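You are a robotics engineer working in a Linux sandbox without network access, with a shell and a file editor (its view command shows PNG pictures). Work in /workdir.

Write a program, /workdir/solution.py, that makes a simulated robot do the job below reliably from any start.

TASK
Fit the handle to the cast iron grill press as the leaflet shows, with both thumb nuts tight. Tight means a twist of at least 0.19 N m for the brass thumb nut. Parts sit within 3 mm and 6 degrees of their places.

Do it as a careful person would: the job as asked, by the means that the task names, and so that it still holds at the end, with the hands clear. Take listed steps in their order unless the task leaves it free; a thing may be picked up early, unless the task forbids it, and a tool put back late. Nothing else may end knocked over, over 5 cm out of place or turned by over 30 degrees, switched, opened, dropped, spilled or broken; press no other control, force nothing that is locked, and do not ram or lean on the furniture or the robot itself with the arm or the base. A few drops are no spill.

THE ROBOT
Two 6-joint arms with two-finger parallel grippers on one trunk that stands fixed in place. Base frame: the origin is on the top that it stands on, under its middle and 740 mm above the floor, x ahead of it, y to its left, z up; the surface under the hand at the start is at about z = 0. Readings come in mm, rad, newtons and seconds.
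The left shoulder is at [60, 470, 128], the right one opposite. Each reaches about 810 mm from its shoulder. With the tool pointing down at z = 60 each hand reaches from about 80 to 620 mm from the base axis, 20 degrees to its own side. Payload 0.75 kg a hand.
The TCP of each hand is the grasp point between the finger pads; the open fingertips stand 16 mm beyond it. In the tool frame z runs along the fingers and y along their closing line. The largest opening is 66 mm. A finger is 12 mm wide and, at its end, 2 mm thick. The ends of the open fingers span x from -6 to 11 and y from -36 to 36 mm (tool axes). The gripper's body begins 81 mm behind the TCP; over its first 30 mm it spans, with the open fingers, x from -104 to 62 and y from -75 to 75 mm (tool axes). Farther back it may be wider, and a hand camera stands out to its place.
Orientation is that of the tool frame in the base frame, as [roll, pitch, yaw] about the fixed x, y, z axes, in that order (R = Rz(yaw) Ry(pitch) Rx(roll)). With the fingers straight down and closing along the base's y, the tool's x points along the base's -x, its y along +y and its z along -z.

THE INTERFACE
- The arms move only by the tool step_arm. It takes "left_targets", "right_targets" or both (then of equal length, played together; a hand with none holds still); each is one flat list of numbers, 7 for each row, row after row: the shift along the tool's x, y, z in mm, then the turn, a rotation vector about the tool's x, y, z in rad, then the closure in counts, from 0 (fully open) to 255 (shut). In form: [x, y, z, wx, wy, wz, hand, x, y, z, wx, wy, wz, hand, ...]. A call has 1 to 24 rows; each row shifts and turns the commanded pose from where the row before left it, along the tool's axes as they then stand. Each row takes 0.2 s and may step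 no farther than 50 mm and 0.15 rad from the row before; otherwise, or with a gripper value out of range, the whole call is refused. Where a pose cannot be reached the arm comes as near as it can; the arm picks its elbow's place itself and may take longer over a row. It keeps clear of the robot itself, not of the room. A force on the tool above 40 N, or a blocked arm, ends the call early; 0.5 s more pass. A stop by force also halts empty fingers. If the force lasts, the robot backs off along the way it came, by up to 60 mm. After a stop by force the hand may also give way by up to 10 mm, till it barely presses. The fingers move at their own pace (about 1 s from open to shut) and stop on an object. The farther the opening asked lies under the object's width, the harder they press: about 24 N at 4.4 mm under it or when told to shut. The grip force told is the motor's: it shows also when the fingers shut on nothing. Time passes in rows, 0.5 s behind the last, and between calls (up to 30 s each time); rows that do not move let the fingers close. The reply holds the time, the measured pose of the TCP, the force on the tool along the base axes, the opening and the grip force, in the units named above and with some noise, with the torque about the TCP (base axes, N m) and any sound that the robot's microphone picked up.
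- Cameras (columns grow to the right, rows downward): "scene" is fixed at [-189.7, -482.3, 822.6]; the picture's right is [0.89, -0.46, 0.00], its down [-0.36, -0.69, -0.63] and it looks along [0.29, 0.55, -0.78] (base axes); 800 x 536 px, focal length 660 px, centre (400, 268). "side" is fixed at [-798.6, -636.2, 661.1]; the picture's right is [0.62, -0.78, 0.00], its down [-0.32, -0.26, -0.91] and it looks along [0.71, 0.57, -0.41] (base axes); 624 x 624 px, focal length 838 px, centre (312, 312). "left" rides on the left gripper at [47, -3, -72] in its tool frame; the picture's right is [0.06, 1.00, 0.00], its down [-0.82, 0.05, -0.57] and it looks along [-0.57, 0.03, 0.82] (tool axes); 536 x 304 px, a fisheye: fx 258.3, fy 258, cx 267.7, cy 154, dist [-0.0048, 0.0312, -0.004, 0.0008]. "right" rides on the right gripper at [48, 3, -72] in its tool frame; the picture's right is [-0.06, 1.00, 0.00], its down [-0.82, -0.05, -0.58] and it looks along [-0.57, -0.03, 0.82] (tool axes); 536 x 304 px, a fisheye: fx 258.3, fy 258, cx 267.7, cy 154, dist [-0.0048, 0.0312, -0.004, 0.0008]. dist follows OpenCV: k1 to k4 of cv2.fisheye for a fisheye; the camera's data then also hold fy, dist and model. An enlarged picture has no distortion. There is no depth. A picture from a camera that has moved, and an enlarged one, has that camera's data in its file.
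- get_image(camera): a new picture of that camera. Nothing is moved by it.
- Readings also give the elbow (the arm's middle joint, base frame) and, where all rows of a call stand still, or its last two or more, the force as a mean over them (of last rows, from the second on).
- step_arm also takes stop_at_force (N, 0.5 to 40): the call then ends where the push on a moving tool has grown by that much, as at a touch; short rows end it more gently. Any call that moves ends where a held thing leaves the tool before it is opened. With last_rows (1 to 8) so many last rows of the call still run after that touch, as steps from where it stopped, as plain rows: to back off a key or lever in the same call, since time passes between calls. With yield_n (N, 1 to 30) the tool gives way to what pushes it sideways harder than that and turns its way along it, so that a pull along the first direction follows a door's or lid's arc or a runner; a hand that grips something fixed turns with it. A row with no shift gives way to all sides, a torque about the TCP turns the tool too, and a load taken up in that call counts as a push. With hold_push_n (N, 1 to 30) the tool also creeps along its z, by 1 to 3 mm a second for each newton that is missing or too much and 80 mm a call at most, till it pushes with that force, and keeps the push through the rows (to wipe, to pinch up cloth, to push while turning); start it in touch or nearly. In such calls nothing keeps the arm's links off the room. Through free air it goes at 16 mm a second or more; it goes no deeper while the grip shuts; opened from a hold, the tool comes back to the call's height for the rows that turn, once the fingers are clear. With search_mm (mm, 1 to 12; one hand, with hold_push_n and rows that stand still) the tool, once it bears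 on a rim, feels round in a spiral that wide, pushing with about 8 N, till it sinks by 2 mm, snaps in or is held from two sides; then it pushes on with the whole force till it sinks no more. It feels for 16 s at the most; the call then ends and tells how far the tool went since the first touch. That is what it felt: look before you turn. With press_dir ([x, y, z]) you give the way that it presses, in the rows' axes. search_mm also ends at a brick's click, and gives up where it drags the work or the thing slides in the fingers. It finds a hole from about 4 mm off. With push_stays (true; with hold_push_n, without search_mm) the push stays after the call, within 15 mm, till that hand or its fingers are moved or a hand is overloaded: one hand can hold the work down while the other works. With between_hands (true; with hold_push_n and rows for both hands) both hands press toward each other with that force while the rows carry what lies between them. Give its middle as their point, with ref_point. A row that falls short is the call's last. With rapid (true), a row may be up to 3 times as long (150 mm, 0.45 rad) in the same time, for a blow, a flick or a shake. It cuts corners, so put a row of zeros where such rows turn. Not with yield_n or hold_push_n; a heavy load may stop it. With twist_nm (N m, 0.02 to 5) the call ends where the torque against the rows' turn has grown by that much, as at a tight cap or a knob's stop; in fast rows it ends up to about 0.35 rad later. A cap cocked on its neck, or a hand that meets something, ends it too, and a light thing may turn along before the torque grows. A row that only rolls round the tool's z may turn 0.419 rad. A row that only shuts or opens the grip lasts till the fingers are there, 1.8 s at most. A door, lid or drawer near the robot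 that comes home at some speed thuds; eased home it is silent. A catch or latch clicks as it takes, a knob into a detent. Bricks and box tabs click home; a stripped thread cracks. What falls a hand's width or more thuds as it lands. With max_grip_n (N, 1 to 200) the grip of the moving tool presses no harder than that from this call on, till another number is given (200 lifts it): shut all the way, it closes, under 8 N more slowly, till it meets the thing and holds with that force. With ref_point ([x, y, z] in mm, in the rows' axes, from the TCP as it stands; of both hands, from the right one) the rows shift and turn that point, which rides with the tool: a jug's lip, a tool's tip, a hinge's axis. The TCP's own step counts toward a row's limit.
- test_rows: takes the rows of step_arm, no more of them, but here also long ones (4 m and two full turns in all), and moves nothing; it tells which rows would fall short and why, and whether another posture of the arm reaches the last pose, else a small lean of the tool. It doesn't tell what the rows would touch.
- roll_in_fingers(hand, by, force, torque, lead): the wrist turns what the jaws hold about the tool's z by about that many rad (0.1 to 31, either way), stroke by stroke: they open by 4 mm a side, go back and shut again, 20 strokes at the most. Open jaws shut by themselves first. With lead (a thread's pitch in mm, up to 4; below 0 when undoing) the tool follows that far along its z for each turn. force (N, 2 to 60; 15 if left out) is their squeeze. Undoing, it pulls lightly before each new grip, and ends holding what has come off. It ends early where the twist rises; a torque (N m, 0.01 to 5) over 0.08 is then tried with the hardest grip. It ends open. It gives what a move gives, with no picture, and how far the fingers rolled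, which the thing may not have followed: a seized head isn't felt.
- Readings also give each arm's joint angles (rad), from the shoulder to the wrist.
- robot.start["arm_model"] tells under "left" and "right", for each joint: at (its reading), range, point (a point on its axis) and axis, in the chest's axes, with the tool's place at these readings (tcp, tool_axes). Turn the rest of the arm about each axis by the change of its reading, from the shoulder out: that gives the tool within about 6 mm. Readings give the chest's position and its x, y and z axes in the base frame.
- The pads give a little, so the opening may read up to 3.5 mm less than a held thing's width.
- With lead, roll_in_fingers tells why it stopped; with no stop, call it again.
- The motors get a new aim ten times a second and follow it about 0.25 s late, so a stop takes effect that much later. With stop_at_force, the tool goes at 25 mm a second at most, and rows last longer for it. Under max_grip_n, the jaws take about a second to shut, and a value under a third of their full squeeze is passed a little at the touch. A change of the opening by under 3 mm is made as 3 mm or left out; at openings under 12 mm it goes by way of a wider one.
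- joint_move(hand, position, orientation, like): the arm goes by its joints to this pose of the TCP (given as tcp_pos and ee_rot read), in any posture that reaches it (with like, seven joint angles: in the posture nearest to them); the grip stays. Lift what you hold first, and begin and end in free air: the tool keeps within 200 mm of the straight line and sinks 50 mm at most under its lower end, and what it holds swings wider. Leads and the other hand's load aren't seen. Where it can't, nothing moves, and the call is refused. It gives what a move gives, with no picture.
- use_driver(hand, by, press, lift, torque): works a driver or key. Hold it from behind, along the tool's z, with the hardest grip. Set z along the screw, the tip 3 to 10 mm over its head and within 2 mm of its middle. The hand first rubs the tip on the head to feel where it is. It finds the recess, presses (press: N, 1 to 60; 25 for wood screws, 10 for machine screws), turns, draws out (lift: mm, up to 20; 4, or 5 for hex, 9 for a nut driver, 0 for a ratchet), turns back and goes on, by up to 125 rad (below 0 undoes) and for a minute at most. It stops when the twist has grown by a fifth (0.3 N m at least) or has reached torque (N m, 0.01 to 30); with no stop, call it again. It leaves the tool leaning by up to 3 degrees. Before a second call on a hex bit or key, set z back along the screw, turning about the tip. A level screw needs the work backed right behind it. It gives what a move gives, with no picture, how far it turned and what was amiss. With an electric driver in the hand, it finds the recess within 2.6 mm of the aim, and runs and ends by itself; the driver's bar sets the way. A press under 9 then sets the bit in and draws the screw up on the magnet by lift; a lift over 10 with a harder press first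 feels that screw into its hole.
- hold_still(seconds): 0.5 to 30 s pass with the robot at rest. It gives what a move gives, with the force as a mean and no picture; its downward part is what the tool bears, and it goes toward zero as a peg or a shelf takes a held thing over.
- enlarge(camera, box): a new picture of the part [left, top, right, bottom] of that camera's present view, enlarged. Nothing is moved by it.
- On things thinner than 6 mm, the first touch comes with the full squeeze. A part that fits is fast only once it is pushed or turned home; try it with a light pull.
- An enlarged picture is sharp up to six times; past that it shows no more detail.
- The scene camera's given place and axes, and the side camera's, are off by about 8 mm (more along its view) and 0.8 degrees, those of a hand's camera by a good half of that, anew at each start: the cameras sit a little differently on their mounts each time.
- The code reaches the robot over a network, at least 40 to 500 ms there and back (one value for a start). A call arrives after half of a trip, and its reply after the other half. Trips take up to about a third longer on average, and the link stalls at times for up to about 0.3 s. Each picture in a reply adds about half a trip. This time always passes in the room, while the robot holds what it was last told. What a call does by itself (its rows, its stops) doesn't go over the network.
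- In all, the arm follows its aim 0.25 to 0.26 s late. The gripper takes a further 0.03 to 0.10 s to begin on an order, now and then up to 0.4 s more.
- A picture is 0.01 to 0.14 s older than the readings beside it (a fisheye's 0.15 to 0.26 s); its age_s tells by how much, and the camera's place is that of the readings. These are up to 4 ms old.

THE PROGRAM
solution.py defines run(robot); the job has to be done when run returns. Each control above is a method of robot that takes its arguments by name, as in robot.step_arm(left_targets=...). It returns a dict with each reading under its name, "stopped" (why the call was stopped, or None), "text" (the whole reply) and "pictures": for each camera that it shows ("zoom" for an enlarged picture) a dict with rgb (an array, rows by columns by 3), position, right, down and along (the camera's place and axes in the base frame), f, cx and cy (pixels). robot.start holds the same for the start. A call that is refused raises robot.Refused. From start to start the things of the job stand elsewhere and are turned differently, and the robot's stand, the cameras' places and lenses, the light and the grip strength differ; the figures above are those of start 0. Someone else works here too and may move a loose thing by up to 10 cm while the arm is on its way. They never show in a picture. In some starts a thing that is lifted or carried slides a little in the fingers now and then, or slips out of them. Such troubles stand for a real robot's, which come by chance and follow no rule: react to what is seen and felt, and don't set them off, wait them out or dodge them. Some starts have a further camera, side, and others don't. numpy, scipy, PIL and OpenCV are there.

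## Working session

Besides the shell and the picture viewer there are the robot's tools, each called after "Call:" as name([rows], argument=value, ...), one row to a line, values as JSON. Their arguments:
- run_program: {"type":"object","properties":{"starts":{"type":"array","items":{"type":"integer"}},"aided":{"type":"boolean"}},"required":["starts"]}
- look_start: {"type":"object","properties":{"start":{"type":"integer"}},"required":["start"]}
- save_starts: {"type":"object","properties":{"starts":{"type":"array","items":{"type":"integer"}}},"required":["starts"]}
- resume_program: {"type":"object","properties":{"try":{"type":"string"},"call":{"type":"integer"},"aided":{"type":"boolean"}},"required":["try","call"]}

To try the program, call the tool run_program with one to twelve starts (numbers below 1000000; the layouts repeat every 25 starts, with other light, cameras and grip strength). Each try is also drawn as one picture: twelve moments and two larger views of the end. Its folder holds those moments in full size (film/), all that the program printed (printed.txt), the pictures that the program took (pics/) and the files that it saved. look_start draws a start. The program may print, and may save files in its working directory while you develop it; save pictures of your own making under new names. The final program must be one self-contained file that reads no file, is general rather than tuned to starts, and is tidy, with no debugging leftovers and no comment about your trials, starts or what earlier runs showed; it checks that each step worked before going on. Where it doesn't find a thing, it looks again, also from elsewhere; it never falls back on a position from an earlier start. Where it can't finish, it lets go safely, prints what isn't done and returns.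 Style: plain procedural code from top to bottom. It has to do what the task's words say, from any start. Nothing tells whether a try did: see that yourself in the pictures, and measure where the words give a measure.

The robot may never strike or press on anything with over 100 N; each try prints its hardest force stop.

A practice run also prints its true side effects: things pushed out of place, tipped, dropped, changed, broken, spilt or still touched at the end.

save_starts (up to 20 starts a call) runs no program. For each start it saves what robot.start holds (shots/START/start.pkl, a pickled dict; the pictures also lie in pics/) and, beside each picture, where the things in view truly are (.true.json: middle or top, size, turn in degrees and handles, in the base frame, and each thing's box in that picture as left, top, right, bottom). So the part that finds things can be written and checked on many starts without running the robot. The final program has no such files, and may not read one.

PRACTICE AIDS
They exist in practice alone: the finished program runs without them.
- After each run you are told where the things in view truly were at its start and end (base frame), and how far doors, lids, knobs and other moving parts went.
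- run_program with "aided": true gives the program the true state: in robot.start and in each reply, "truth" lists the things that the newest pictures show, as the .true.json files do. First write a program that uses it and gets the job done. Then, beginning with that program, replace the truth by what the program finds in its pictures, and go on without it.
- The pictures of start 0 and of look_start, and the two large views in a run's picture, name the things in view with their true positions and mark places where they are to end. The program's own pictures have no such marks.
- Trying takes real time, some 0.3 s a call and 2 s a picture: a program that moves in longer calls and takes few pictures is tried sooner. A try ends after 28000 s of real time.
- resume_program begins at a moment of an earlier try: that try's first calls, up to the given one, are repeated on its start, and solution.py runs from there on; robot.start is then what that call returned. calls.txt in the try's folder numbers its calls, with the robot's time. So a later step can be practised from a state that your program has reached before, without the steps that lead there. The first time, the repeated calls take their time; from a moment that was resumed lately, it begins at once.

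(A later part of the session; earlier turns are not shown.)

```bash
cd /workdir; sed -n 860,1280p solution.py
```

```text
    """The middle of the leaflet's foot and half its width. Till it is found, it counts as right behind the plate."""
    corners = apply(plate_pose(), outline(PLATE.half, PLATE.corner, 10)[0])
    return S.leaflet or (pose([corners[:, 0].max() + 20, 0, 0]), LEAFLET_WIDTH)


def leaflet_block(nearer=0):
    foot, half = leaflet_foot()
    return block(foot @ pose([-nearer, 0, 0], turn([0, -LEAFLET_SLOPE, 0])), (310, half), -150, 0)


def surroundings():
    """The robot's mast and the feet of its arms, the leaflet, the wall behind it and the trays' walls, as blocks."""
    blocks = [block(flat_pose(0, 0, yaw * DEG), (48, 22), 0, 100) for yaw in (0, 45, 90, 135)]
    blocks += [block(pose([-40, 0, 0]), (65, 30), 0, 600), leaflet_block(),
               block(pose([leaflet_foot()[0][0, 3] + LEAFLET_DEPTH + 500, 0, 0]), (500, 2000), -100, 900)]
    blocks += [block(pose(S.arm[hand].points[0] * [1, 1, 0] - [45, 0, 0]), (125, 80), 0, 150) for hand in HANDS]
    for hand, T in S.trays.items():
        half = np.array(TRAYS[hand].half)
        for axis, side in product((0, 1), (1, -1)):
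            along = np.arange(3) == axis
            wall = T @ pose(along * side * (half[axis] - TRAY_WALL / 2))
            blocks.append(block(wall, np.where(along[:2], TRAY_WALL / 2, half), 0, TRAYS[hand].top))
    return blocks


def part_block(part, margin=0):
    return block(part.pose, np.add(part.shape.half, margin), 0, part.shape.top)


def loose_blocks(but=None):
    return [part_block(part) for part in S.loose if part is not but]


def on_plate():
    """The studs and what sits on them."""
    return ([block(seat(stud, 0), (2, 2), 0, STUD_TOP) for stud in (1, -1)]
            + [block(seat(stud, z), shape.half, 0, shape.top) for shape, stud, z in S.mounted])


def things(but=None):
    """All that stands on the table."""
    return loose_blocks(but) + [block(plate_pose(), PLATE.half, 0, PLATE_FACE)] + on_plate() + surroundings()


def obstacles(but=None):
    """All that the gripper must keep clear of."""
    floors = [block(T, TRAYS[hand].half, 0, TRAY_FLOOR) for hand, T in S.trays.items()]
    return things(but) + floors + [block(np.eye(4), (2000, 2000), -100, 0)]


def distances(points, blocks):
    """From each point to the nearest block; below zero inside one."""
    beyond = np.array([np.abs(apply(into, points)) - half for into, half in blocks])
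    return (np.linalg.norm(np.maximum(beyond, 0), axis=2) + np.minimum(beyond.max(2), 0)).min(0)


def clearance(tool, gap, blocks, stroke=0):
    """The room round the gripper at this pose and along each fingertip's stroke, beyond what is owed to errors.

    Its points are tested against the blocks. The studs could pass between them, and are tested against its solids.
    """
    finger = np.array([[x, y, 16 - back] for back in (0, 5, 11, 20, 32, 46, 62)
                       for x in (-1.5 - 0.4 * back, 3.5, 9 + 0.2 * back)
                       for y in (np.linspace(-stroke, 2 + 0.47 * back, 5) if back < 6 else (0, 2 + 0.47 * back))])
    points = np.vstack(on_fingers(finger, gap) + [BODY, list(product((-55, 55), (-55, 55), (-170, -240)))])
    studs = apply(inverse(tool) @ plate_pose(), list(product(HANDLE.holes, [0], np.linspace(PLATE_FACE, STUD_TOP, 12))))
    x, y, back = studs[:, 0], np.abs(studs[:, 1]), 16 - studs[:, 2]
    solids = [[-back, -1.5 - 0.4 * back - x, x - 9 - 0.2 * back, gap / 2 - y, y - gap / 2 - 2 - 0.47 * back]]
    solids += [[studs[:, 2] - front, low - x, x - high, y - half] for low, high, half, front in BODY_BOXES]
    room = np.r_[distances(apply(tool, points), blocks), np.min([np.max(faces, 0) for faces in solids], 0) - 2]
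    return (room - np.clip(1 + 0.07 * (16 - np.r_[points[:, 2], studs[:, 2]]), 1, 10)).min()


def viewpoint(hand, centre, yaw, lean, distance, ahead, past):
    """The free pose nearest to the wished one from which the camera sees a place past some blocks.

    The place is to lie so many degrees off the tool's z.
    """
    blocks, camera = obstacles(), camera_on_tool(hand, S.state)[:3, 3]
    held, around = S.held.get(hand), centre + outline((10, 10), 10, 8)[0]
    changes = product((0, 25, -25, 50, -50, 90, -90), (0, 8, -8, 16, -16, 28, -28), (0, 12, -12, 25, -25), (0, 30, 70))
    for swing, tip, aside, back in sorted(changes, key=lambda c: np.linalg.norm(np.divide(c, (3, 1, 1, 3)))):
        R = pointing(yaw + swing * DEG, lean + tip * DEG)
        sight = unit(np.array([-np.tan(ahead * DEG), np.tan(aside * DEG), 1]))
        tool = pose(centre - R @ (sight * (distance + back) + camera), R)
        if held and (distances(shell(held.shape, tool @ held.pose), blocks).min() < 10
                     or in_line(camera, camera + 200 * sight, [part_block(held, 5)])):
            continue
        if in_line(apply(tool, camera), around, past).mean() > 0.3:
            continue
        if waist_margin(hand, tool) > 3 and clearance(tool, OPEN, blocks) > 15 and reachable(hand, tool):
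            return tool
    return None


def go_to_look(hand, centre, yaw, lean, distance, ahead=20, past=()):
    tool = viewpoint(hand, centre, yaw, lean, distance, ahead, past)
    if tool is not None and hand not in S.held and S.grip[hand]:
        climb(hand)
        set_fingers(hand, OPEN)
    return tool is not None and travel(hand, tool)


# ---------------------------------------------------------------- calibration, plate and leaflet

def begin(robot):
    """Take over the arms' model and the first readings. Nothing is known of the table yet."""
    S.robot = robot
    S.chest = UP * robot.start["chest position"][2]
    S.state = np.zeros(41)
    S.spread = np.diag(np.r_[CALIBRATION_SPREAD, CALIBRATION_SPREAD, 1, 1, 1] ** 2)
    S.arm, S.joints, S.command, S.grip, S.lag, S.mount, S.lens, S.last_look = ({} for _ in range(8))
    for hand in HANDS:
        model = robot.start["arm_model"][hand]
        axes, points, rest, limits = (np.array(model[key], float)[JOINTS] for key in ("axis", "point", "at", "range"))
        S.arm[hand] = SimpleNamespace(axes=unit(axes), points=points, rest=rest, limits=limits,
                                      tool=from_axes(model["tcp"], model["tool_axes"]))
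        S.command[hand] = forward(hand, rest)[0]
        S.mount[hand] = inverse(S.command[hand]) @ given_pose(robot.start["pictures"][hand])
        S.lens[hand] = make_view(robot.start["pictures"][hand])
        S.grip[hand], S.lag[hand], S.last_look[hand] = 0, JOINT_LAG.copy(), rest
    take_readings(robot.start)
    S.cameras = [camera for camera in ("scene", "side", "right", "left") if camera in robot.start["pictures"]]
    S.working, S.retreat, S.stopped = None, None, False  # the hand at work, its way out, and whether a twist stopped it
    S.leaflet, S.trays = None, {}
    S.loose, S.held, S.mounted, S.nut_height = [], {}, [], {}  # the parts, by where they are
    S.sought, S.tried, S.shunned = [], [], []  # the searches and settings begun, and the grips that failed
    S.drops, S.just_dropped, S.checked = [], False, []  # where a part was lost, and where it was looked for in vain


def forget(which, spread):
    """Drop what is known of some numbers of the state, but for this spread."""
    S.spread[which], S.spread[:, which] = 0, 0
    S.spread[which, which] = np.diag(np.square(spread))


def spot_plate(view):
    """Places (x, y, yaw) at which the plate may be in a picture, best first; each yaw the nearer to the known one."""
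    known = S.state[PLACE][2]
    return [np.r_[T[:2, 3], known + (yaw_of(T) - known + np.pi / 2) % np.pi - np.pi / 2]
            for score, T in search(view, PLATE, np.array([200, 0, 0]), 300)[:3] if score > 0.25]


def allow_for_drift(view):
    """The joints' offsets change a little with the posture."""
    offsets = np.arange(len(S.state))[SLOT[view.hand]][OFFSET]
    S.spread[offsets, offsets] += 0.002 ** 2 * np.abs(view.q - S.last_look[view.hand]).sum()
    S.last_look[view.hand] = view.q


def plate_in_camera(view, state):
    return inverse(camera_pose(view, state)) @ flat_pose(*state[PLACE])


def fit_plate(view, place, least=15):
    """Update the calibration and the plate's place from its outline, first taken to be at this place."""
    allow_for_drift(view)
    guess = np.r_[S.state[:PLACE.start], place]
    fit = fit_edges(view, tone(view.log, PLATE), part_edges(PLATE, plate_in_camera(view, guess)),
                    lambda x: plate_in_camera(view, x), S.state, S.spread, guess, (12, 8, 5, 3, 2, 2), 0.25)
    good = fit.share > 0.8 and fit.count > least and fit.surprise < 6
    if good:
        S.state, S.spread = fit.x, fit.spread
    return good


def fit_stud(hand, stud):
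    """Update the calibration and the plate's place from a close picture of a stud's tip."""
    view = take_close(hand, seat(stud, STUD_TOP - 4)[:3, 3], 20)
    allow_for_drift(view)
    centre = np.array([stud * HANDLE.holes[1], 0, 0])
    camera = inverse(plate_in_camera(view, S.state))[:3, 3] - centre
    ring, sideways = outline((1, 1), 1, 0.2)[0], unit(np.cross(UP, camera))
    far = ring[ring @ camera < 3]
    edges = [rim(centre + 2 * ring, ring, STUD_TOP), rim(centre + 3 * far, far, STUD_TOP - 1)]
    edges += [line(foot + UP * (STUD_TOP - 2), foot + UP * (STUD_TOP - 12), 8)
              for foot in (centre + 3 * sideways, centre - 3 * sideways)]
    scale = view.focal[0] / np.linalg.norm(camera - UP * STUD_TOP)
    fit = fit_edges(view, view.log, np.vstack(edges), lambda x: plate_in_camera(view, x), S.state, S.spread,
                    S.state, (4, 3, 2), 0.04, noise=1.5, roam=4 * scale)
    good = fit.share > 0.65 and fit.count > 30 and fit.surprise < 6
    if good:
        S.state, S.spread = fit.x, fit.spread
    return good


def fit_fingers(hand):
    """Update the camera's place on the tool from the outline of the fingertips."""
    view = take_close(hand, apply(tool_now(hand), [0, 0, 10]), 45)
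    edges = []
    for side, tip in zip((1, -1), on_fingers(FINGER_TIP, view.gap)):
        edges += [line(a + 0.1 * (b - a), b + 0.1 * (a - b), 8) for a, b in zip(tip[::side], tip[::side][1:])]
    fit = fit_edges(view, view.whole.mean(2), np.vstack(edges), lambda x: inverse(camera_on_tool(hand, x)),
                    S.state, S.spread, S.state, (20, 12, 6, 3), 0.25, noise=2.5)
    if fit.share > 0.7 and fit.surprise < 6:
        S.state, S.spread = fit.x, fit.spread


def calibrate(hand):
    """Look at the plate from all round. Tells the pictures."""
    S.state[SLOT[hand]] = 0
    forget(SLOT[hand], CALIBRATION_SPREAD)
    looks, views = [(20, 25, 310), (-40, 5, 250), (-90, 0, 240), (60, 35, 250), (115, 20, 230), (170, -10, 260),
                    (5, 10, 220)], []
    for _ in range(len(looks) + 3):
        yaw, lean, distance = looks.pop(0)
        seen = go_to_look(hand, plate_pose()[:3, 3], SIDE[hand] * yaw * DEG, lean * DEG, distance)
        view = take(hand)
        places = spot_plate(view) if len(views) < 3 else [S.state[PLACE]]
        if seen and any(fit_plate(view, place, 40) for place in places):
            views.append(view)
        else:
            looks.append((yaw + 15, lean, distance + 20))
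        if not looks:
            break
    if len(views) < 6:
        raise Mishap("the pictures of the plate do not agree")
    return views


def find_leaflet(views):
    """The sloping plane ahead of the plate on which the pictures agree: the middle of its foot, and half its width."""
    greys = [view.log.mean(2) for view in views]
    prints = [np.clip(cv2.GaussianBlur(g, (0, 0), 1.5) - cv2.GaussianBlur(g, (0, 0), 4), -0.1, 0.1) for g in greys]
    cameras = [inverse(camera_pose(view)) for view in views]

    def agreement(foot, across=np.arange(-170, 170, 4.0)):
        across, up = np.meshgrid(across, np.arange(10, 150, 4.0))
        sheet = np.dstack([up * np.cos(LEAFLET_SLOPE), across, up * np.sin(LEAFLET_SLOPE)])
        seen = np.nan_to_num([sample(image, pixels(view, apply(camera @ flat_pose(*foot), sheet)))
                              for view, image, camera in zip(views, prints, cameras)])
        return (seen.sum(0) ** 2 - (seen ** 2).sum(0)).sum(0)

    x, y = S.state[PLACE][:2]
    coarse = product(x + np.arange(50, 260, 5), [y], np.arange(-21, 22, 3) * DEG)
    x, y, yaw = max(coarse, key=lambda f: agreement(f).sum())
    foot = max(product(x + np.arange(-4, 5), [y], yaw + np.arange(-2, 3) * DEG), key=lambda f: agreement(f).sum())
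    across = np.arange(-450, 450, 4.0)
    covered = np.convolve(np.maximum(agreement(foot, across), 0), np.ones(LEAFLET_WIDTH // 4), "same")
    low, high = across[covered > 0.995 * covered.max()][[0, -1]]
    return flat_pose(*foot) @ pose([0, (high + low) / 2, 0]), (high - low + LEAFLET_WIDTH) / 2 + 10


# ---------------------------------------------------------------- the loose parts

def middle_of(part):
    return apply(part.pose, UP * part.shape.top / 2)


def is_upright(T):
    return T[2, 2] > 0.9999


def nearer_hand(point):
    return HANDS[int(point[1] < 0)]


def apart(places, others):
    """The places that are not among the others."""
    return [place for place in places if all(np.linalg.norm(place - other) > 15 for other in others)]


def floor_under(point):
    """The point below on what a part would rest: the table, a tray, the plate or the handle on it."""
    floors = [(plate_pose(), PLATE, PLATE_FACE)] + [(T, TRAYS[hand], TRAY_FLOOR) for hand, T in S.trays.items()]
    floors += [(plate_pose(), HANDLE, NUT_SEAT)] * bool(point[2] > HANDLE_SEAT)
    heights = [z for T, shape, z in floors if (np.abs(apply(inverse(T), point)[:2]) < shape.half).all()]
    return np.r_[point[:2], max(heights, default=0)]


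def refit(view, shape, T, roam, tilt=0):
    """The pose of a part or tray as a picture shows it, and how well it fits. It may tilt by some degrees."""
    spread = (3, 3, 3, tilt, tilt) if tilt else (4, 4, 1, 0.01, 0.01)
    spread += (0.01 if is_round(shape) else 3,)
    fit = fit_part(view, view.log, shape, inverse(camera_pose(view)) @ T, spread, roam)
    fit.share *= fit.count > 25
    return T @ fit.change, fit


def look_over(centre, distance, wanted=()):
    """Look at a place, and bring what is known of the tray and the upright parts there up to date."""
    hand, level, reach = nearer_hand(centre), centre * [1, 1, 0], 0.6 * distance
    if not go_to_look(hand, centre, 0, 20 * DEG, distance):
        return []
    view, shapes = take_close(hand, centre, 400), dict.fromkeys(PARTS[hand] + wanted)
    guesses = [T for score, T in search(view, TRAYS[hand], level, 250)[:1] if score > 0.4]
    for T in [S.trays[hand], *guesses] if hand in S.trays else guesses:
        T, fit = refit(view, TRAYS[hand], T, 0)
        if fit.share > 0.7:
            S.trays[hand] = flat_pose(*T[:2, 3], yaw_of(T))
            break
    blank_out_mounted(view)
    taken, found = [leaflet_block()] + [block(seat(stud, 0), (8, 8), -10, 99) for stud in (1, -1)], []
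    for shape in shapes:
        for score, T in search(view, shape, level + 2 * UP, reach + 20)[:6]:
            if score > 0.45 and distances([T[:3, 3], *shell(shape, T)], taken).min() > -3:
                T, fit = refit(view, shape, pose(floor_under(T[:3, 3]), T[:3, :3]), 4)
                if score + fit.share > 1.3:
                    found.append(SimpleNamespace(shape=shape, pose=T, score=score + fit.share))
                    taken.append(block(T, shape.half, -10, 99))

    def gone(part):
        in_view = np.abs(part.pose[:3, 3] - level).max() < reach and shows(view, shell(part.shape, part.pose))
        replaced = distances([middle_of(part)], taken)[0] < 3
        return part.shape in shapes and (in_view and is_upright(part.pose) or replaced)

    S.loose = found + [part for part in S.loose if not gone(part)]
    return found


def suspects(shape, centre):
    """Places round the one just looked over at which a fallen part may lie, the likeliest first."""
    view, known = take_close(nearer_hand(centre), centre, 400), loose_blocks() + on_plate() + surroundings()
    tiles = [centre * [1, 1, 0] + [x, y, 2] for x, y in product((-140, 0, 140), repeat=2)]
    tiles += [seat(0, NUT_SEAT)[:3, 3]] * (shape is NUT)
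    hits = [(score, apply(T, UP * shape.top / 2)) for tile in tiles
            for score, T in search_fallen(view, shape, tile, 70, max(1.5, shape.half[0] / 30), known)]
    lettered = [block(plate_pose(), (65, 42), 0, 30)]
    hits = [(score - 0.2 * (distances([place], lettered)[0] < 0), place) for score, place in hits
            if (place[2] < HANDLE_SEAT or floor_under(place)[2] == NUT_SEAT) and distances([place], known)[0] > 0
            and place[0] < leaflet_foot()[0][0, 3] + 110]
    places = []
    for score, place in sorted(hits, key=lambda hit: -hit[0]):
        if score > 0.4 and all(np.linalg.norm(place - other) > 25 for other in places):
            places.append(place)
    return places


def confirm(shape, place):
    """The part that a closer look shows upright at this place, if any."""
    return next((part for part in look_over(place, 170 + 1.5 * shape.half[0], (shape,))
                 if part.shape is shape and np.linalg.norm(middle_of(part) - place) < 20), None)


def fit_fallen(views, shape, place):
    """The pose near a place at which a part fits these pictures best, in whatever way it lies; and the merit."""
    def fitted(T, order, roam):
        merits = []
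        for view in order + views:
            T, fit = refit(view, shape, T, roam * (len(merits) < len(order)), tilt=8)
            merits.append(fit.merit)
        return SimpleNamespace(pose=T, merit=sum(merits[len(order):]))

    fits = [fitted(T, [view] + views, roam) for view in views for roam in (0, 4)
            for _, T in search_fallen(view, shape, floor_under(place), 30, max(0.6, shape.half[0] / 60), [])[:4]]
    middle = pose(UP * shape.top / 2)
    for shake in np.random.default_rng(0).normal(size=(30 * bool(fits), 2, 3)):
        best = max(fits, key=lambda fit: fit.merit).pose
        fits.append(fitted(best @ middle @ pose(1.5 * shake[0], turn(5 * DEG * shake[1])) @ inverse(middle), views, 0))
    return max(fits, key=lambda fit: fit.merit, default=SimpleNamespace(pose=np.eye(4), merit=0))


def examine(shape, place):
    """The part that close looks from two sides show at this place, in whatever way it lies; None if there is none."""
    hand, views, swing = nearer_hand(place), [], (0, 25, -25)[len(S.sought) % 3]
    for yaw, lean in ((swing, 20), (swing + 50, -10)):
        if go_to_look(hand, place, SIDE[hand] * yaw * DEG, lean * DEG, 145 + 1.5 * shape.half[0], past=on_plate()[2:]):
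            views.append(take_close(hand, place, shape.half[0] + 38))
            if place[2] < HANDLE_SEAT:
                blank_out_mounted(views[-1])
    S.loose = [part for part in S.loose if np.linalg.norm(middle_of(part) - place) > (20 if part.shape is shape else 8)]
    fit = fit_fallen(views, shape, place)
    T = fit.pose
    if fit.merit < 25:
        return None
    askew, middle = (np.arccos(T[2, 2]) + np.pi / 4) % (np.pi / 2) - np.pi / 4, apply(T, UP * shape.top / 2)
    if abs(askew) < (3 if shape is HANDLE else 8) * DEG:
        T = pose(middle, turn(askew * unit(np.cross(T[:3, 2], UP)))) @ shifted(T, -middle)
    if is_round(shape):
        T = T @ flat_pose(0, 0, np.arctan2(T[2, 1], T[2, 0]))
    points = shell(shape, T)
    foot = points[points[:, 2] < points[:, 2].min() + 1].mean(0)
    sink = points[:, 2].min() - BEVEL * abs(T[2, 2]) - floor_under(foot)[2]
    S.loose.append(SimpleNamespace(shape=shape, pose=shifted(T, -UP * sink * (abs(sink) < 4)), score=2))
    return S.loose[-1]


def search_spots(hand):
    return [np.array([x, SIDE[hand] * y, 0.0]) for x, y in
            ((120, 210), (210, 170), (40, 220), (120, 90), (210, 10), (130, 330), (300, 220), (-40, 170), (300, 350),
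             (190, -130), (80, -130), (130, -260))]


def find(shape):
    """A loose part of this shape, as seen just now from close by. After a failed attempt it may lie in any way."""
    fallen = S.sought.count(shape) > sum(other is shape for other, _, _ in S.mounted)
    S.sought.append(shape)
    for spot in [None] * (not S.just_dropped) + 2 * S.drops + search_spots(HANDS[shape is NUT]):
        S.just_dropped, places = False, []
        if spot is not None:
            before = [middle_of(part) for part in S.loose]
            places = apart([middle_of(part) for part in look_over(spot, 330, (shape,)) if part.shape is shape], before)
            if fallen and S.working == nearer_hand(spot):
                places += apart(suspects(shape, spot), S.checked)[:3]
        known = sorted((part for part in S.loose if part.shape is shape), key=lambda part: -part.score)[:3]
        for place in places + apart([middle_of(part) for part in known], places):
            part = examine(shape, place) if fallen else confirm(shape, place)
            if part:
                return part
            S.checked.append(place)
    S.checked = []
    raise Mishap(f"no {shape.name} was found")


# ---------------------------------------------------------------- grips

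def grips(shape, leans):
    """Poses of the tool in a part's own frame, each with what speaks against it.

    Each puts a point of the pads on a point of the part, so far along it and so deep below its top.
    """
    choices = {STANDOFF: [(0, 9, (3, 6), 0), (0, 11, (5.5, 12), 1), (0, 11, (2, 12), 1)],
               HANDLE: [(x, depth, (3.5, 10), abs(x) / 20 + (7 - depth) / 3)
                        for x in (0, 12, -12, 24, -24) for depth in (7, 4)],
               NUT: [(0, 4.3, (2.5, 11), 0), (0, 3, (3, 13), 0.8), (0, 6.5, (6, 13), 1), (0, 6.5, (1.5, 13), 1),
                     (0, 2.5, (1, 15.5), 2), (0, 2.5, (6.5, 15.5), 2)],
               STUD: [(0, 44, (3, 8), 0)]}
    for lean, (x, depth, pad, cost) in product(leans, choices[shape]):
        R = pointing(0, lean * DEG)
        yield pose([x, 0, shape.top - depth] - R @ [pad[0], 0, pad[1]], R), cost
```

```bash
cd /workdir; sed -n 1280,1600p solution.py
```

```text
def end_grips(shape):
    """The grips on the two faces that have the holes."""
    for yaw, (pad, cost) in product((0, np.pi), (((3.5, 12), 0.5), ((3.5, 16), 1), ((-1, 14), 1.5), ((8, 14), 1.5))):
        R = turn([-np.pi / 2, 0, 0]) @ pointing(yaw)
        yield pose([0, shape.half[1] - 8, shape.top / 2] - R @ [pad[0], 0, pad[1]], R), cost


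@cache
def symmetries(shape):
    """The ways to turn a part into itself."""
    ends = [np.eye(4)] + [pose(UP * shape.top, turn([np.pi, 0, 0]))] * (shape in (STANDOFF, HANDLE))
    yaws = range(0, 360, 15 if is_round(shape) else 180)
    return np.array([end @ flat_pose(0, 0, yaw * DEG) for end in ends for yaw in yaws])


def slants(shape, T, grip):
    """For each of a part's symmetries, by how many degrees the tool would slant."""
    return np.arccos(np.clip(-(T @ symmetries(shape) @ grip)[:, 2, 2], -1, 1)) / DEG


def stance(hand, shape, T, grip, blocks, spares=(7, 4.5, 3), tip=3):
    """The best way to have the open fingers round a part at pose T. The handle may be tipped by some degrees.

    Tells the room, the merit, the tool's pose, the gap, and how the part is turned from T as the tool has it.
    """
    ways = []
    for lie, slant in zip(T @ symmetries(shape), slants(shape, T, grip)):
        if slant > MOST_SLANT:
            continue
        change = tipped(hand, lie @ grip, apply(T, UP * 0.6 * shape.top), T[:3, 0], 0 if is_round(shape) else tip)
        tool = change @ lie @ grip
        waist = waist_margin(hand, tool)
        cost = (0.3 * abs(yaw_and_lean(tool)[0]) + slant / 60 + 3 * abs(tool[2, 1]) + stretch(hand, tool) / 50
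                + 27 * np.linalg.norm(change[2, :2])
                + 3 * sum(difference(tool, other) < 12 for other in S.shunned))
        for spare in spares if waist > 1 else ():
            gap = span(shape, grip) + 2 * spare
            room = min(waist / 2, clearance(tool, gap, blocks, spare - 2), spare - 1.5)
            ways.append(SimpleNamespace(room=room, merit=min(room, 4) - cost - 10 * (room < 0), tool=tool, gap=gap,
                                        grip=grip, turned=(inverse(T) @ change @ lie)[:3, :3]))
            if room >= min(spare - 1.5, 4):
                break
    for way in sorted(ways, key=lambda way: -way.merit)[:24]:
        if way.room > -5 and reachable(hand, way.tool) and reachable(hand, shifted(way.tool, UP * 100)):
            return way
    return SimpleNamespace(room=-np.inf, merit=-np.inf)


def plan(hand, part, start, goal):
    """The best way to take a part at one pose so that it can be set down at another; None if there is none."""
    shape, blocks, best, merit = part.shape, obstacles(but=part), None, -np.inf
    leans = [*range(-30, 31, 6), *(() if is_upright(start) or shape is HANDLE else TURNING_LEANS)]
    choices = [(cost, [slants(shape, T, grip).min() for T in (start, goal)], grip)
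               for grip, cost in grips(shape, leans)]
    for cost, slant, grip in sorted(choices, key=lambda choice: choice[0] + sum(choice[1]) / 60):
        if max(slant) > MOST_SLANT or merit > 6.9 - cost - sum(slant) / 60:
            continue
        taking = stance(hand, shape, start, grip, blocks, tip=8)
        if taking.room > 0 and taking.merit + 3 - cost > merit:
            setting = stance(hand, shape, goal, grip, blocks, (4.5,))
            if setting.room > 0 and taking.merit + setting.merit - cost > merit:
                best, merit = taking, taking.merit + setting.merit - cost
    return best


def measure_held(hand):
    """Find how the part really sits in the fingers."""
    part = S.held[hand]
    view = take_close(hand, apply(tool_now(hand) @ part.pose, UP * part.shape.top), 1.2 * part.shape.half[0] + 15)
    seen = inverse(camera_on_tool(hand, S.state)) @ part.pose
    best = SimpleNamespace(count=0, share=0)
    for tilt, slide in ((0, 0), (0, 4), (0, -4), (12, 0), (-12, 0), (0, 9), (25, 0), (-25, 0)):
        guess = pose(UP * (part.shape.top - slide), turn([0, tilt * DEG, 0])) @ pose(-UP * part.shape.top)
        fit = fit_part(view, view.whole, part.shape, seen @ guess, (3, 0.7, 2, 0.5, 4, 0.5), 7)
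        if fit.count > best.count:
            best, change = fit, guess @ fit.change
        if best.share > 0.75:
            break
    if best.share < 0.5:
        raise Mishap(f"the {part.shape.name} is not seen in the fingers as it should be")
    part.pose = part.pose @ change


def way_back(tool, gap, part):
    """The direction in which the tool leaves a pose: up, or along the fingers if something overhangs."""
    blocks = obstacles(but=part)
    free = min(clearance(shifted(tool, UP * height), gap, blocks) for height in (20, 40, 60))
    return UP if free > min(clearance(tool, gap, blocks), 0) - 1 else -tool[:3, 2]


def pick(hand, part, way):
    """Look at a part once more from just above it, and take it up."""
    shape, centre, upright = part.shape, apply(inverse(way.tool), middle_of(part)), is_upright(part.pose)
    back = way_back(way.tool, way.gap, part)
    above = shifted(way.tool, 28 * back - 17 * way.tool[:3, 2])
    set_fingers(hand, way.gap)
    travel(hand, shifted(above, 50 * back), above)
    view = take_close(hand, apply(part.pose, UP * 0.75 * shape.top), 1.2 * shape.half[0] + 22)
    T, fit = refit(view, shape, part.pose, 7, 0 if upright else 2)
    if fit.share < 0.5:
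        raise Mishap(f"the {shape.name} is no longer where it was")
    tool = T @ inverse(part.pose) @ way.tool
    part.pose, close = T, tolerances(0.8, 1.2 if upright else 0.8, 1, 1.5)
    move(hand, shifted(tool, 24 * back), pace=8)
    settle(hand, shifted(tool, 24 * back), centre, close)
    S.shunned.append(tool)
    S.retreat = shifted(tool, 60 * back)
    if not move(hand, tool, pace=6) or settle(hand, tool, centre, close, tries=4) > 3:
        raise Mishap(f"the fingers did not get down round the {shape.name}")
    set_fingers(hand, 0)
    if not holds(hand, shape, way.grip):
        raise Mishap(f"the fingers did not shut on the {shape.name} as they should")
    S.shunned.pop()
    S.held[hand] = SimpleNamespace(shape=shape, pose=inverse(way.grip), origin=tool @ inverse(way.grip))
    S.loose = [other for other in S.loose if other is not part]
    retreat(hand)


def let_go(hand):
    S.held.pop(hand, None)
    set_fingers(hand, finger_gap(hand) + 10)


def free_spots(hand, part, tilt):
    """Poses nearby at which a part would rest at this tilt, clear of all else and within easy reach; best first."""
    blocks, shape = things(but=part), part.shape

    def merit(T):
        room = min(distances(shell(shape, T), blocks).min(), margin_above(hand, T), 80 if tilt else 28)
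        return room - difference(T, part.pose) / 20

    yaws = [0] if is_round(shape) else yaw_of(part.pose) + np.array([0, 30, -30, 60, -60, 90]) * DEG
    spots = sorted((pose(floor_under([x, SIDE[hand] * y, 0]), turn(UP * yaw))
                    for x, y, yaw in product(range(110, 340, 14), range(120, 470, 14), yaws)), key=merit, reverse=True)
    for _ in range(9):
        for yaw in range(0, 360, 30) if 0 < tilt < 180 else [0]:
            yield spots[0] @ lying(shape, tilt, yaw * DEG)
        spots = [T for T in spots if np.linalg.norm((T - spots[0])[:2, 3]) > 50]


def put_down(hand, goal):
    """Lay the held part down at a free place."""
    part = S.held[hand]
    way = stance(hand, part.shape, goal, inverse(part.pose), obstacles(), (4.5,))
    tool = way.tool if way.room > -np.inf else goal @ inverse(part.pose)
    travel(hand, shifted(tool, UP * 15))
    settle(hand, shifted(tool, UP * 15), middle_of(part), tolerances(2, 1, 1, 3))
    move(hand, shifted(tool, UP * -0.5), pace=3)
    let_go(hand)
    S.loose.append(SimpleNamespace(shape=part.shape, pose=goal, score=3))
    move(hand, tool_now(hand) @ pose([0, 0, -20]), pace=6)
    rise(hand, 30)


def leads_on(hand, part, spot, goal):
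    """Whether a part that is set aside at this pose can be taken to its goal, or turned further toward upright."""
    if spot[2, 2] < -0.9:
        blocks = obstacles(but=part)
        return any(stance(hand, NUT, spot, grip, blocks).room > 1 for grip, _ in grips(NUT, (135, -135)))
    upright = pose(floor_under(spot[:3, 3]))
    return part.shape is HANDLE and not is_upright(spot) or plan(hand, part, spot, goal) or (
        not is_upright(spot) and plan(hand, part, spot, upright))


def plan_aside(hands, part, goal):
    """How to stand or lay a part where it is easier to grip for its goal: the hand, the way and the new pose.

    Where nothing else will do, the fingers may brush what is beside the part.
    """
    shape, blocks, plans = part.shape, obstacles(but=part), []
    least = -1.5 if sum(other.shape is shape for other in S.loose) > 1 else -4.5
    leans = [side * lean for side in (1, -1) for lean in (0, 10, 20, 30, *TURNING_LEANS, 64, 77, 90)]
    choices = [*grips(shape, leans + [180 - lean for lean in leans] * is_round(shape)), *end_grips(shape)]
    for tilt, hand in product(SET_DOWN[shape], hands):
        ways = [(cost, stance(hand, shape, part.pose, grip, blocks, tip=18)) for grip, cost in choices
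                if slants(shape, lying(shape, tilt, 0), grip).min() < MOST_SLANT]
        ways = [way for _, way in sorted(ways, key=lambda item: item[0] - item[1].merit) if way.room > least][:6]
        if not ways:
            continue
        options = list(islice(((hand, way, spot) for way, spot in product(ways, free_spots(hand, part, tilt))
                               if stance(hand, shape, spot, way.grip, blocks, (4.5,)).room > 0), 16))
        rights_it = tilt < 180 and shape is NUT and part.pose[2, 2] < -0.5
        leading_on = (option for option in options if leads_on(hand, part, option[2], goal))
        plans += list(islice(leading_on, 1)) or options[:int(rights_it)]
        if plans and plans[-1][1].room > 0.8:
            break
    return max(plans, key=lambda choice: choice[1].room, default=None)


def pushes(hands, part):
    """The shifts along the floor, shortest first, that would bring a part to where a hand has room to grip it."""
    shape, blocks, middle = part.shape, obstacles(but=part), middle_of(part)
    points = np.vstack([shell(shape, part.pose), middle])
    leans = range(-180, 180, 15 if is_round(shape) else 45)
    choices = [grip for grip, cost in [*grips(shape, leans), *end_grips(shape)]
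               if cost <= 1 and slants(shape, part.pose, grip).min() < MOST_SLANT]
    level = min(part.pose[:3, :2].T, key=lambda axis: abs(axis[2]))
    for length, angle in product((15, 30, 50, 75), (0, 180, 90, 270, 45, 135, 225, 315)):
        shift = length * turn(UP * angle * DEG) @ unit(level * [1, 1, 0])
        room = np.array([distances(swept, blocks) for swept in np.linspace(points, points + shift, length // 2)])
        if (room > np.minimum(room[0], 0) - 1.4).all():
            end = shifted(part.pose, floor_under(middle + shift) - floor_under(middle))
            if any(stance(hand, shape, end, grip, blocks, (4.5,), 18).room > 1.2 for hand in hands for grip in choices):
                yield shift


def plan_push(hands, part):
    """How to push a part free with the tips of the shut fingers: the hand, and the tool's first and last pose."""
    blocks, own = obstacles(but=part), [part_block(part)]
    low, high = np.sort(shell(part.shape, part.pose)[:, 2])[[0, -1]]
    slopes = [turn(turn(UP * bearing * DEG)[:, 0] * slant * DEG) @ pointing(yaw * DEG) for slant in (0, 18, 35, 50)
              for bearing in range(0, 360 if slant else 1, 45) for yaw in range(0, 360, 30)]
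    for shift in islice(pushes(hands, part), 8):
        along, strokes = unit(shift), []
        for z, run_up in product(np.linspace(low + 4, min(high - 3, low + 14), 3), (6, 13)):
            behind = np.r_[middle_of(part)[:2], z] - np.arange(100)[:, None] * along
            touch = behind[np.flatnonzero(distances(behind, own) < 1).max(initial=0)]
            strokes.append(np.linspace(touch - run_up * along, touch + shift, 4))
        for hand, R, stroke in product(hands, slopes, strokes):
            path = [pose(tip - R @ FINGER_END, R) for tip in stroke]
            if (min(waist_margin(hand, T) for T in path[::3]) > 2 and clearance(path[0], 0, own) > 0.3
                    and all(clearance(T, 0, blocks) > 0.3 for T in path)
                    and all(reachable(hand, shifted(T, UP * height)) for T in path[::3] for height in (0, 100))):
                return hand, path[0], path[-1]
    return None


def push(hand, part, first, last):
    """Sweep the tips of the shut fingers from one pose to the other, and the part before them."""
    back, close = way_back(first, 0, part), tolerances(1, 0.8, 2, 4)
    set_fingers(hand, 0)
    travel(hand, shifted(first, 80 * back), shifted(first, 24 * back))
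    settle(hand, shifted(first, 24 * back), FINGER_END, close, tries=5)
    S.retreat = shifted(first, 60 * back)
    if move(hand, first, pace=6) and settle(hand, first, FINGER_END, close, tries=3) < 4:
        S.retreat = shifted(last, 60 * way_back(last, 0, part))
        move(hand, last, pace=2)
    part.pose = shifted(part.pose, (last - first)[:3, 3] * 0.7)
    lose_sight(middle_of(part))
    climb(hand)


def fetch(shape, goal):
    """Get a part into the fingers so that it can be set at the goal. Tells the hand."""
    for attempt in range(8):
        part = find(shape)
        side = middle_of(part)[1]
        hands = sorted((hand for hand in HANDS if SIDE[hand] * side > -140), key=lambda hand: -SIDE[hand] * side)
        for hand in hands:
            way = plan(hand, part, part.pose, goal)
            if way:
                pick(hand, part, way)
                return hand
        aside = plan_aside(hands, part, goal)
        sweep = (not aside or aside[1].room < 0.3 and attempt < 3) and plan_push(hands, part)
        if sweep:
            push(sweep[0], part, *sweep[1:])
        elif aside:
            hand, way, spot = aside
            pick(hand, part, way)
            put_down(hand, spot)
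        else:
            part.score = 0
            break
    raise Mishap(f"the {shape.name} could not be gripped for its place")


# ---------------------------------------------------------------- the plate

def find_plate(hand):
    """Look for the plate from farther off, wherever it now is."""
    for yaw, distance in ((10, 300), (-50, 330), (60, 380)):
        forget(PLACE, (100, 100, 1))
        go_to_look(hand, plate_pose()[:3, 3], SIDE[hand] * yaw * DEG, 20 * DEG, distance)
        view = take(hand)
        if any(fit_plate(view, place, 40) for place in spot_plate(view)):
            return
    raise Mishap("the plate was not found again")


def look_at_stud(hand, stud, tool):
    """Measure the plate from just above a stud, with the tool turned as it is to be."""
    go_to_look(hand, seat(stud, STUD_TOP)[:3, 3], *yaw_and_lean(tool), 150, ahead=12)
    return fit_plate(take(hand), S.state[PLACE])


def sight(hand, studs, tool):
    """Measure the plate and these studs' tips."""
    forget(PLACE, (2, 2, 0.5 * DEG))
    for stud in studs:
        look_at_stud(hand, stud, tool)
        if not fit_stud(hand, stud):
            find_plate(hand)
            raise Mishap("a stud is not where it was")


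def margin_above(hand, T):
    return waist_margin(hand, pose(T[:3, 3], pointing(0)))


def best_hand(T):
    return max(HANDS, key=lambda hand: margin_above(hand, T))


def shortfall(place):
    """By how many mm the plate would stand too near the robot for the nuts to be turned and the handle to be set."""
    plate = flat_pose(*place)
    nuts = [6 - margin_above(best_hand(T), T) for T in (seat(1, 0, plate), seat(-1, 0, plate))]
    handle = 3 - max(waist_margin("left", plate @ pose(rotation=pointing(0, lean * DEG))) for lean in (15, -15))
    return np.linalg.norm(np.maximum([*nuts, handle / 2], 0))


def pulls(place, stud, blocks):
    """The lengths by which a stud may be pulled ahead, each with the plate's place after it."""
    def room(place):
        return distances(shell(PLATE, flat_pose(*place)), blocks).min()

    least, arm = min(room(place), 6), stud * HANDLE.holes[1]
    for length in range(0, 46, 3):
```

```bash
cd /workdir; sed -n 1600,1890p solution.py
```

```text
    for length in range(0, 46, 3):
        yield length, place
        across = np.array([-np.sin(place[2]), np.cos(place[2])])
        spin = arm * across[0] / (arm ** 2 + PLATE_GYRATION ** 2)
        place = place + 3 * np.r_[[1, 0] - spin * arm * across, spin]
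        if room(place) < least or np.hypot(*(place - S.origin)[:2]) > 46 or abs(place - S.origin)[2] > 22 * DEG:
            return


def plan_pull():
    """The stud and the length of the first of the two pulls that help most; None if none would help."""
    place, blocks = S.state[PLACE], loose_blocks() + surroundings()
    plans = [(shortfall(end) + 0.02 * (first + second), stud, first) for stud in (1, -1)
             for first, between in pulls(place, stud, blocks) if first > 3
             for second, end in pulls(between, -stud, blocks)]
    return min(plans)[1:] if plans and min(plans)[0] < shortfall(place) - 2.5 else None


def pull(stud, length):
    """Take a stud in the fingers and slide it ahead on the table."""
    hand, blocks = best_hand(seat(stud, 0)), obstacles() + [leaflet_block(nearer=length)]
    way = max((stance(hand, STUD, seat(stud, 0), grip, blocks, (9,)) for grip, _ in grips(STUD, range(-30, 31, 6))),
              key=lambda way: way.merit)
    if way.room < 0:
        return
    grip = inverse(seat(stud, 0)) @ way.tool
    sight(hand, (stud,), way.tool)
    tool = seat(stud, 0) @ grip
    set_fingers(hand, way.gap)
    move(hand, shifted(tool, UP * 65), pace=10)
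    settle(hand, shifted(tool, UP * 65), np.zeros(3), tolerances(1.5, 3, 1.5, 3), tries=3)
    if move(hand, tool, pace=8):
        set_fingers(hand, 0)
        lead = 7
        while holds(hand, STUD) and lead < 17:
            move(hand, shifted(tool, [length + lead, 0, 0]), pace=2)
            short = tool[0, 3] + length - tool_now(hand)[0, 3]
            if short < 2:
                break
            lead += short
        set_fingers(hand, way.gap)
    climb(hand)
    find_plate(hand)


def bring_within_reach():
    """Slide the plate ahead, a stud at a time and as little as will do, till the hands can work from above."""
    for _ in range(5):
        best = plan_pull()
        if best is None:
            return
        pull(*best)


# ---------------------------------------------------------------- setting parts over the studs

def fine(shape):
    return tolerances(0.4, 1.8, 0.7, 3 if is_round(shape) else 0.4)


def has_slid(hand):
    """Measure the held part anew. Tells by how many mm it has moved in the fingers."""
    before = S.held[hand].pose
    measure_held(hand)
    return np.linalg.norm((S.held[hand].pose - before)[:3, 3])


def enter(hand, stud, turned, aside):
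    """Put the held part's holes on the studs' tips, aiming so far aside. False if it doesn't go down."""
    part = S.held[hand]

    def tool(height):
        return seat(stud, height) @ pose([*aside, 0], turned) @ inverse(part.pose)

    move(hand, tool(STUD_TOP + 6), pace=7)
    for _ in range(3):
        settle(hand, tool(STUD_TOP + 4), part.pose[:3, 3], fine(part.shape))
        if has_slid(hand) < 1:
            break
    nudge(hand, tool(NUT_REST), part.pose[:3, 3], fine(part.shape))
    measure_held(hand)
    error = pose_error(hand, tool(NUT_REST), part.pose[:3, 3])
    return error[2] > -3.5 and np.hypot(*error[:2]) < 3


def set_on(hand, stud, z):
    """Bring the held part over its stud or studs, and lower it to this height."""
    part = S.held[hand]
    measure_held(hand)
    way = stance(hand, part.shape, seat(stud, z), inverse(part.pose), obstacles(), (4.5,))
    if way.room < -2:
        raise Mishap(f"the {part.shape.name} can't be brought to its place as it is held")
    sight(hand, (stud,) if stud else (1, -1), way.tool)
    measure_held(hand)

    def tool(height):
        return seat(stud, height) @ pose(rotation=way.turned) @ inverse(part.pose)

    S.tried.append((part.shape, stud))
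    move(hand, tool(STUD_TOP + 20), pace=10)
    for aside in ((0, 0), (1.5, 0), (-1.5, 0), (0, 1.5), (0, -1.5)):
        if enter(hand, stud, way.turned, aside):
            move(hand, tool(z), pace=4)
            if pose_error(hand, tool(z), part.pose[:3, 3])[2] > -5:
                return
        rise(hand, STUD_TOP + 6 - (tool_now(hand) @ part.pose)[2, 3])
    raise Mishap(f"the {part.shape.name} did not go down over the stud")


def seen_on(hand, shape, stud, z, spread=3):
    """The pose of a part that should sit at about this height on its stud or studs; None if it isn't seen there."""
    T = seat(stud, z)
    view = take_close(hand, apply(T, UP * shape.top), 1.2 * shape.half[0] + 20)
    fit = fit_part(view, view.log, shape, inverse(camera_pose(view)) @ T, (2, 2, spread, 0.01, 0.01, 0.5), 5)
    return T @ fit.change if fit.share > 0.5 and fit.count > 25 and np.abs(fit.x[:3]).max() < 5 else None


def is_on(hand, shape, stud, z):
    """Look from above whether a part sits on its stud or studs."""
    forget(PLACE, (2, 2, 0.5 * DEG))
    if not look_at_stud(hand, stud, pose(rotation=pointing(0, 15 * DEG))):
        find_plate(hand)
        look_at_stud(hand, stud, pose(rotation=pointing(0, 15 * DEG)))
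    return seen_on(hand, shape, stud, z) is not None


def mount(shape, stud, z):
    """Set a part over a stud, or over both, to rest at this height. One that has slipped may already be there."""
    if (shape, stud) not in S.tried or not is_on(S.working, shape, stud, z):
        hand = fetch(shape, seat(stud, z))
        set_on(hand, stud, z)
        let_go(hand)
        rise(hand, 45)
        if seen_on(hand, shape, stud, z) is None:
            raise Mishap(f"the {shape.name} is not seen in its place")
    S.mounted.append((shape, stud, z))


# ---------------------------------------------------------------- the nuts

def nut_grip(hand, centre, yaw):
    """The tool's pose round a nut with this middle, from straight above or as nearly so as the arm can."""
    pads, R = np.r_[centre[:2], max(centre[2] + 7, NUT_SEAT + 8)], pointing(yaw)
    tool = pose(pads - R @ NUT_PADS, R)
    return tipped(hand, tool, pads, np.array([0, 1, 0]), 9) @ tool


def take_nut(hand, stud, z, spread):
    """Measure a nut between the open fingers, and shut them round its axis. Tells its height."""
    T = seen_on(hand, NUT, stud, z, spread)
    if T is None:
        raise Mishap("a nut is not where it was")
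    S.state[PLACE][:2] += 0.5 * (T - seat(stud, 0))[:2, 3]
    tool = nut_grip(hand, T[:3, 3], yaw_and_lean(tool_now(hand))[0])
    settle(hand, tool, NUT_PADS, tolerances(0.7, 1.2, 1.2, 10), tries=4)
    set_fingers(hand, 0)
    if not holds(hand, NUT):
        raise Mishap("the fingers did not shut on a nut as they should")
    return T[2, 3]


def release_nut(hand, wrist):
    """Open the fingers and turn the wrist back to this angle."""
    set_fingers(hand, NUT_GAP)
    if S.stopped:
        pin(hand)
    roll(hand, wrist - wrist_angle(hand))


def twisted(hand, by, pace, torque):
    """Turn the held nut on. True if the twist rose by this torque."""
    roll(hand, by, pace, twist_nm=torque)
    S.stopped = bool(S.reply["stopped"])
    if not holds(hand, NUT):
        raise Mishap("a nut has rolled out of the fingers")
    return "torque grew" in S.reply["text"]


def screw_down(stud):
    """Run a nut down its stud, stroke by stroke, and tighten it."""
    hand, z = best_hand(seat(stud, 0)), S.nut_height.get(stud, NUT_REST)
    tool = nut_grip(hand, seat(stud, z)[:3, 3], 0)
    forget(PLACE, (2, 2, 0.5 * DEG))
    if not look_at_stud(hand, stud, tool):
        find_plate(hand)
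        look_at_stud(hand, stud, tool)
    set_fingers(hand, NUT_GAP)
    T = seen_on(hand, NUT, stud, z)
    if T is None:
        raise Mishap("a nut is not on its stud")
    tool = nut_grip(hand, T[:3, 3], 0)
    move(hand, shifted(tool, UP * 25), pace=10)
    settle(hand, shifted(tool, UP * 25), NUT_PADS, tolerances(1.2, 3, 1.5, 5), tries=4)
    move(hand, tool, pace=6)
    square = wrist_angle(hand)
    roll(hand, -STROKE / 2 - square)
    for _ in range(16):
        z = S.nut_height[stud] = take_nut(hand, stud, z, 1.5)
        pace, torque = (0.41, 0.14) if z > NUT_SEAT + 1.5 else (0.24, 0.11)
        if twisted(hand, STROKE, pace, torque):
            break
        release_nut(hand, -STROKE / 2)
        z = max(z - STROKE / (2 * np.pi), NUT_SEAT)
    if z > NUT_SEAT + 2:
        raise Mishap("a nut does not run down its stud")
    for torque in TIGHT * np.array([1.25, 1.25, 1.15, 1.15, 1.05, 1.05]):
        release_nut(hand, square - 0.25)
        take_nut(hand, stud, NUT_SEAT, 0.3)
        if twisted(hand, 0.5, 0.05, float(torque)):
            set_fingers(hand, NUT_GAP)
            return climb(hand)
    raise Mishap("a nut did not take the twist asked for")


# ---------------------------------------------------------------- the job

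def leave_off():
    """Get the hand that is at work empty and clear of the table."""
    hand = S.working
    if hand in S.held:
        climb(hand)
        put_down(hand, S.held[hand].origin)
    elif hand and S.grip[hand] == 255:
        let_go(hand)
    if hand:
        climb(hand)


def persist(step, *arguments):
    """Do a step, and begin it anew after a mishap."""
    for attempt in range(8):
        try:
            if attempt:
                leave_off()
            return step(*arguments)
        except (Mishap, S.robot.Refused) as mishap:
            trouble = mishap
    raise Unfinished(trouble)


def prepare():
    """Find the plate, calibrate both hands by it, and look over the table. Each attempt begins with another camera."""
    for hand in HANDS:
        withdraw(hand)
    camera = S.cameras.pop(0)
    S.cameras.append(camera)
    if camera in HANDS:
        travel(camera, pose([240, SIDE[camera] * 170, 300], pointing(SIDE[camera] * 70 * DEG)))
    places = spot_plate(take(camera))
    if not places:
        raise Mishap("the plate was not found")
    S.state[PLACE], S.leaflet, views = places[0], None, []
    forget(PLACE, (20, 20, 0.1))
    for hand in HANDS[::-1]:
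        views += calibrate(hand)
        S.leaflet = find_leaflet(views)
        fit_fingers(hand)
        for spot in search_spots(hand)[:3]:
            look_over(spot, 330)
    S.origin = S.state[PLACE].copy()


STEPS = [("find the plate", prepare), ("bring the plate within reach", bring_within_reach),
         ("set the first standoff", mount, STANDOFF, 1, STANDOFF_SEAT),
         ("set the second standoff", mount, STANDOFF, -1, STANDOFF_SEAT),
         ("set the handle", mount, HANDLE, 0, HANDLE_SEAT),
         ("set the first nut", mount, NUT, 1, NUT_REST),
         ("set the second nut", mount, NUT, -1, NUT_REST),
         ("tighten the first nut", screw_down, 1), ("tighten the second nut", screw_down, -1)]


def run(robot):
    begin(robot)
    left_to_do = list(STEPS)
    try:
        while left_to_do:
            persist(*left_to_do[0][1:])
            left_to_do.pop(0)
        print("The handle is fitted and both nuts are tight.")
    except Unfinished as trouble:
        print(f"Stopped because {trouble}. Not done:", ", ".join(step[0] for step in left_to_do))
    try:
        persist(leave_off)
        persist(park, S.working or "left")
    except Unfinished as trouble:
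        print(f"The hand is not clear because {trouble}.")
```

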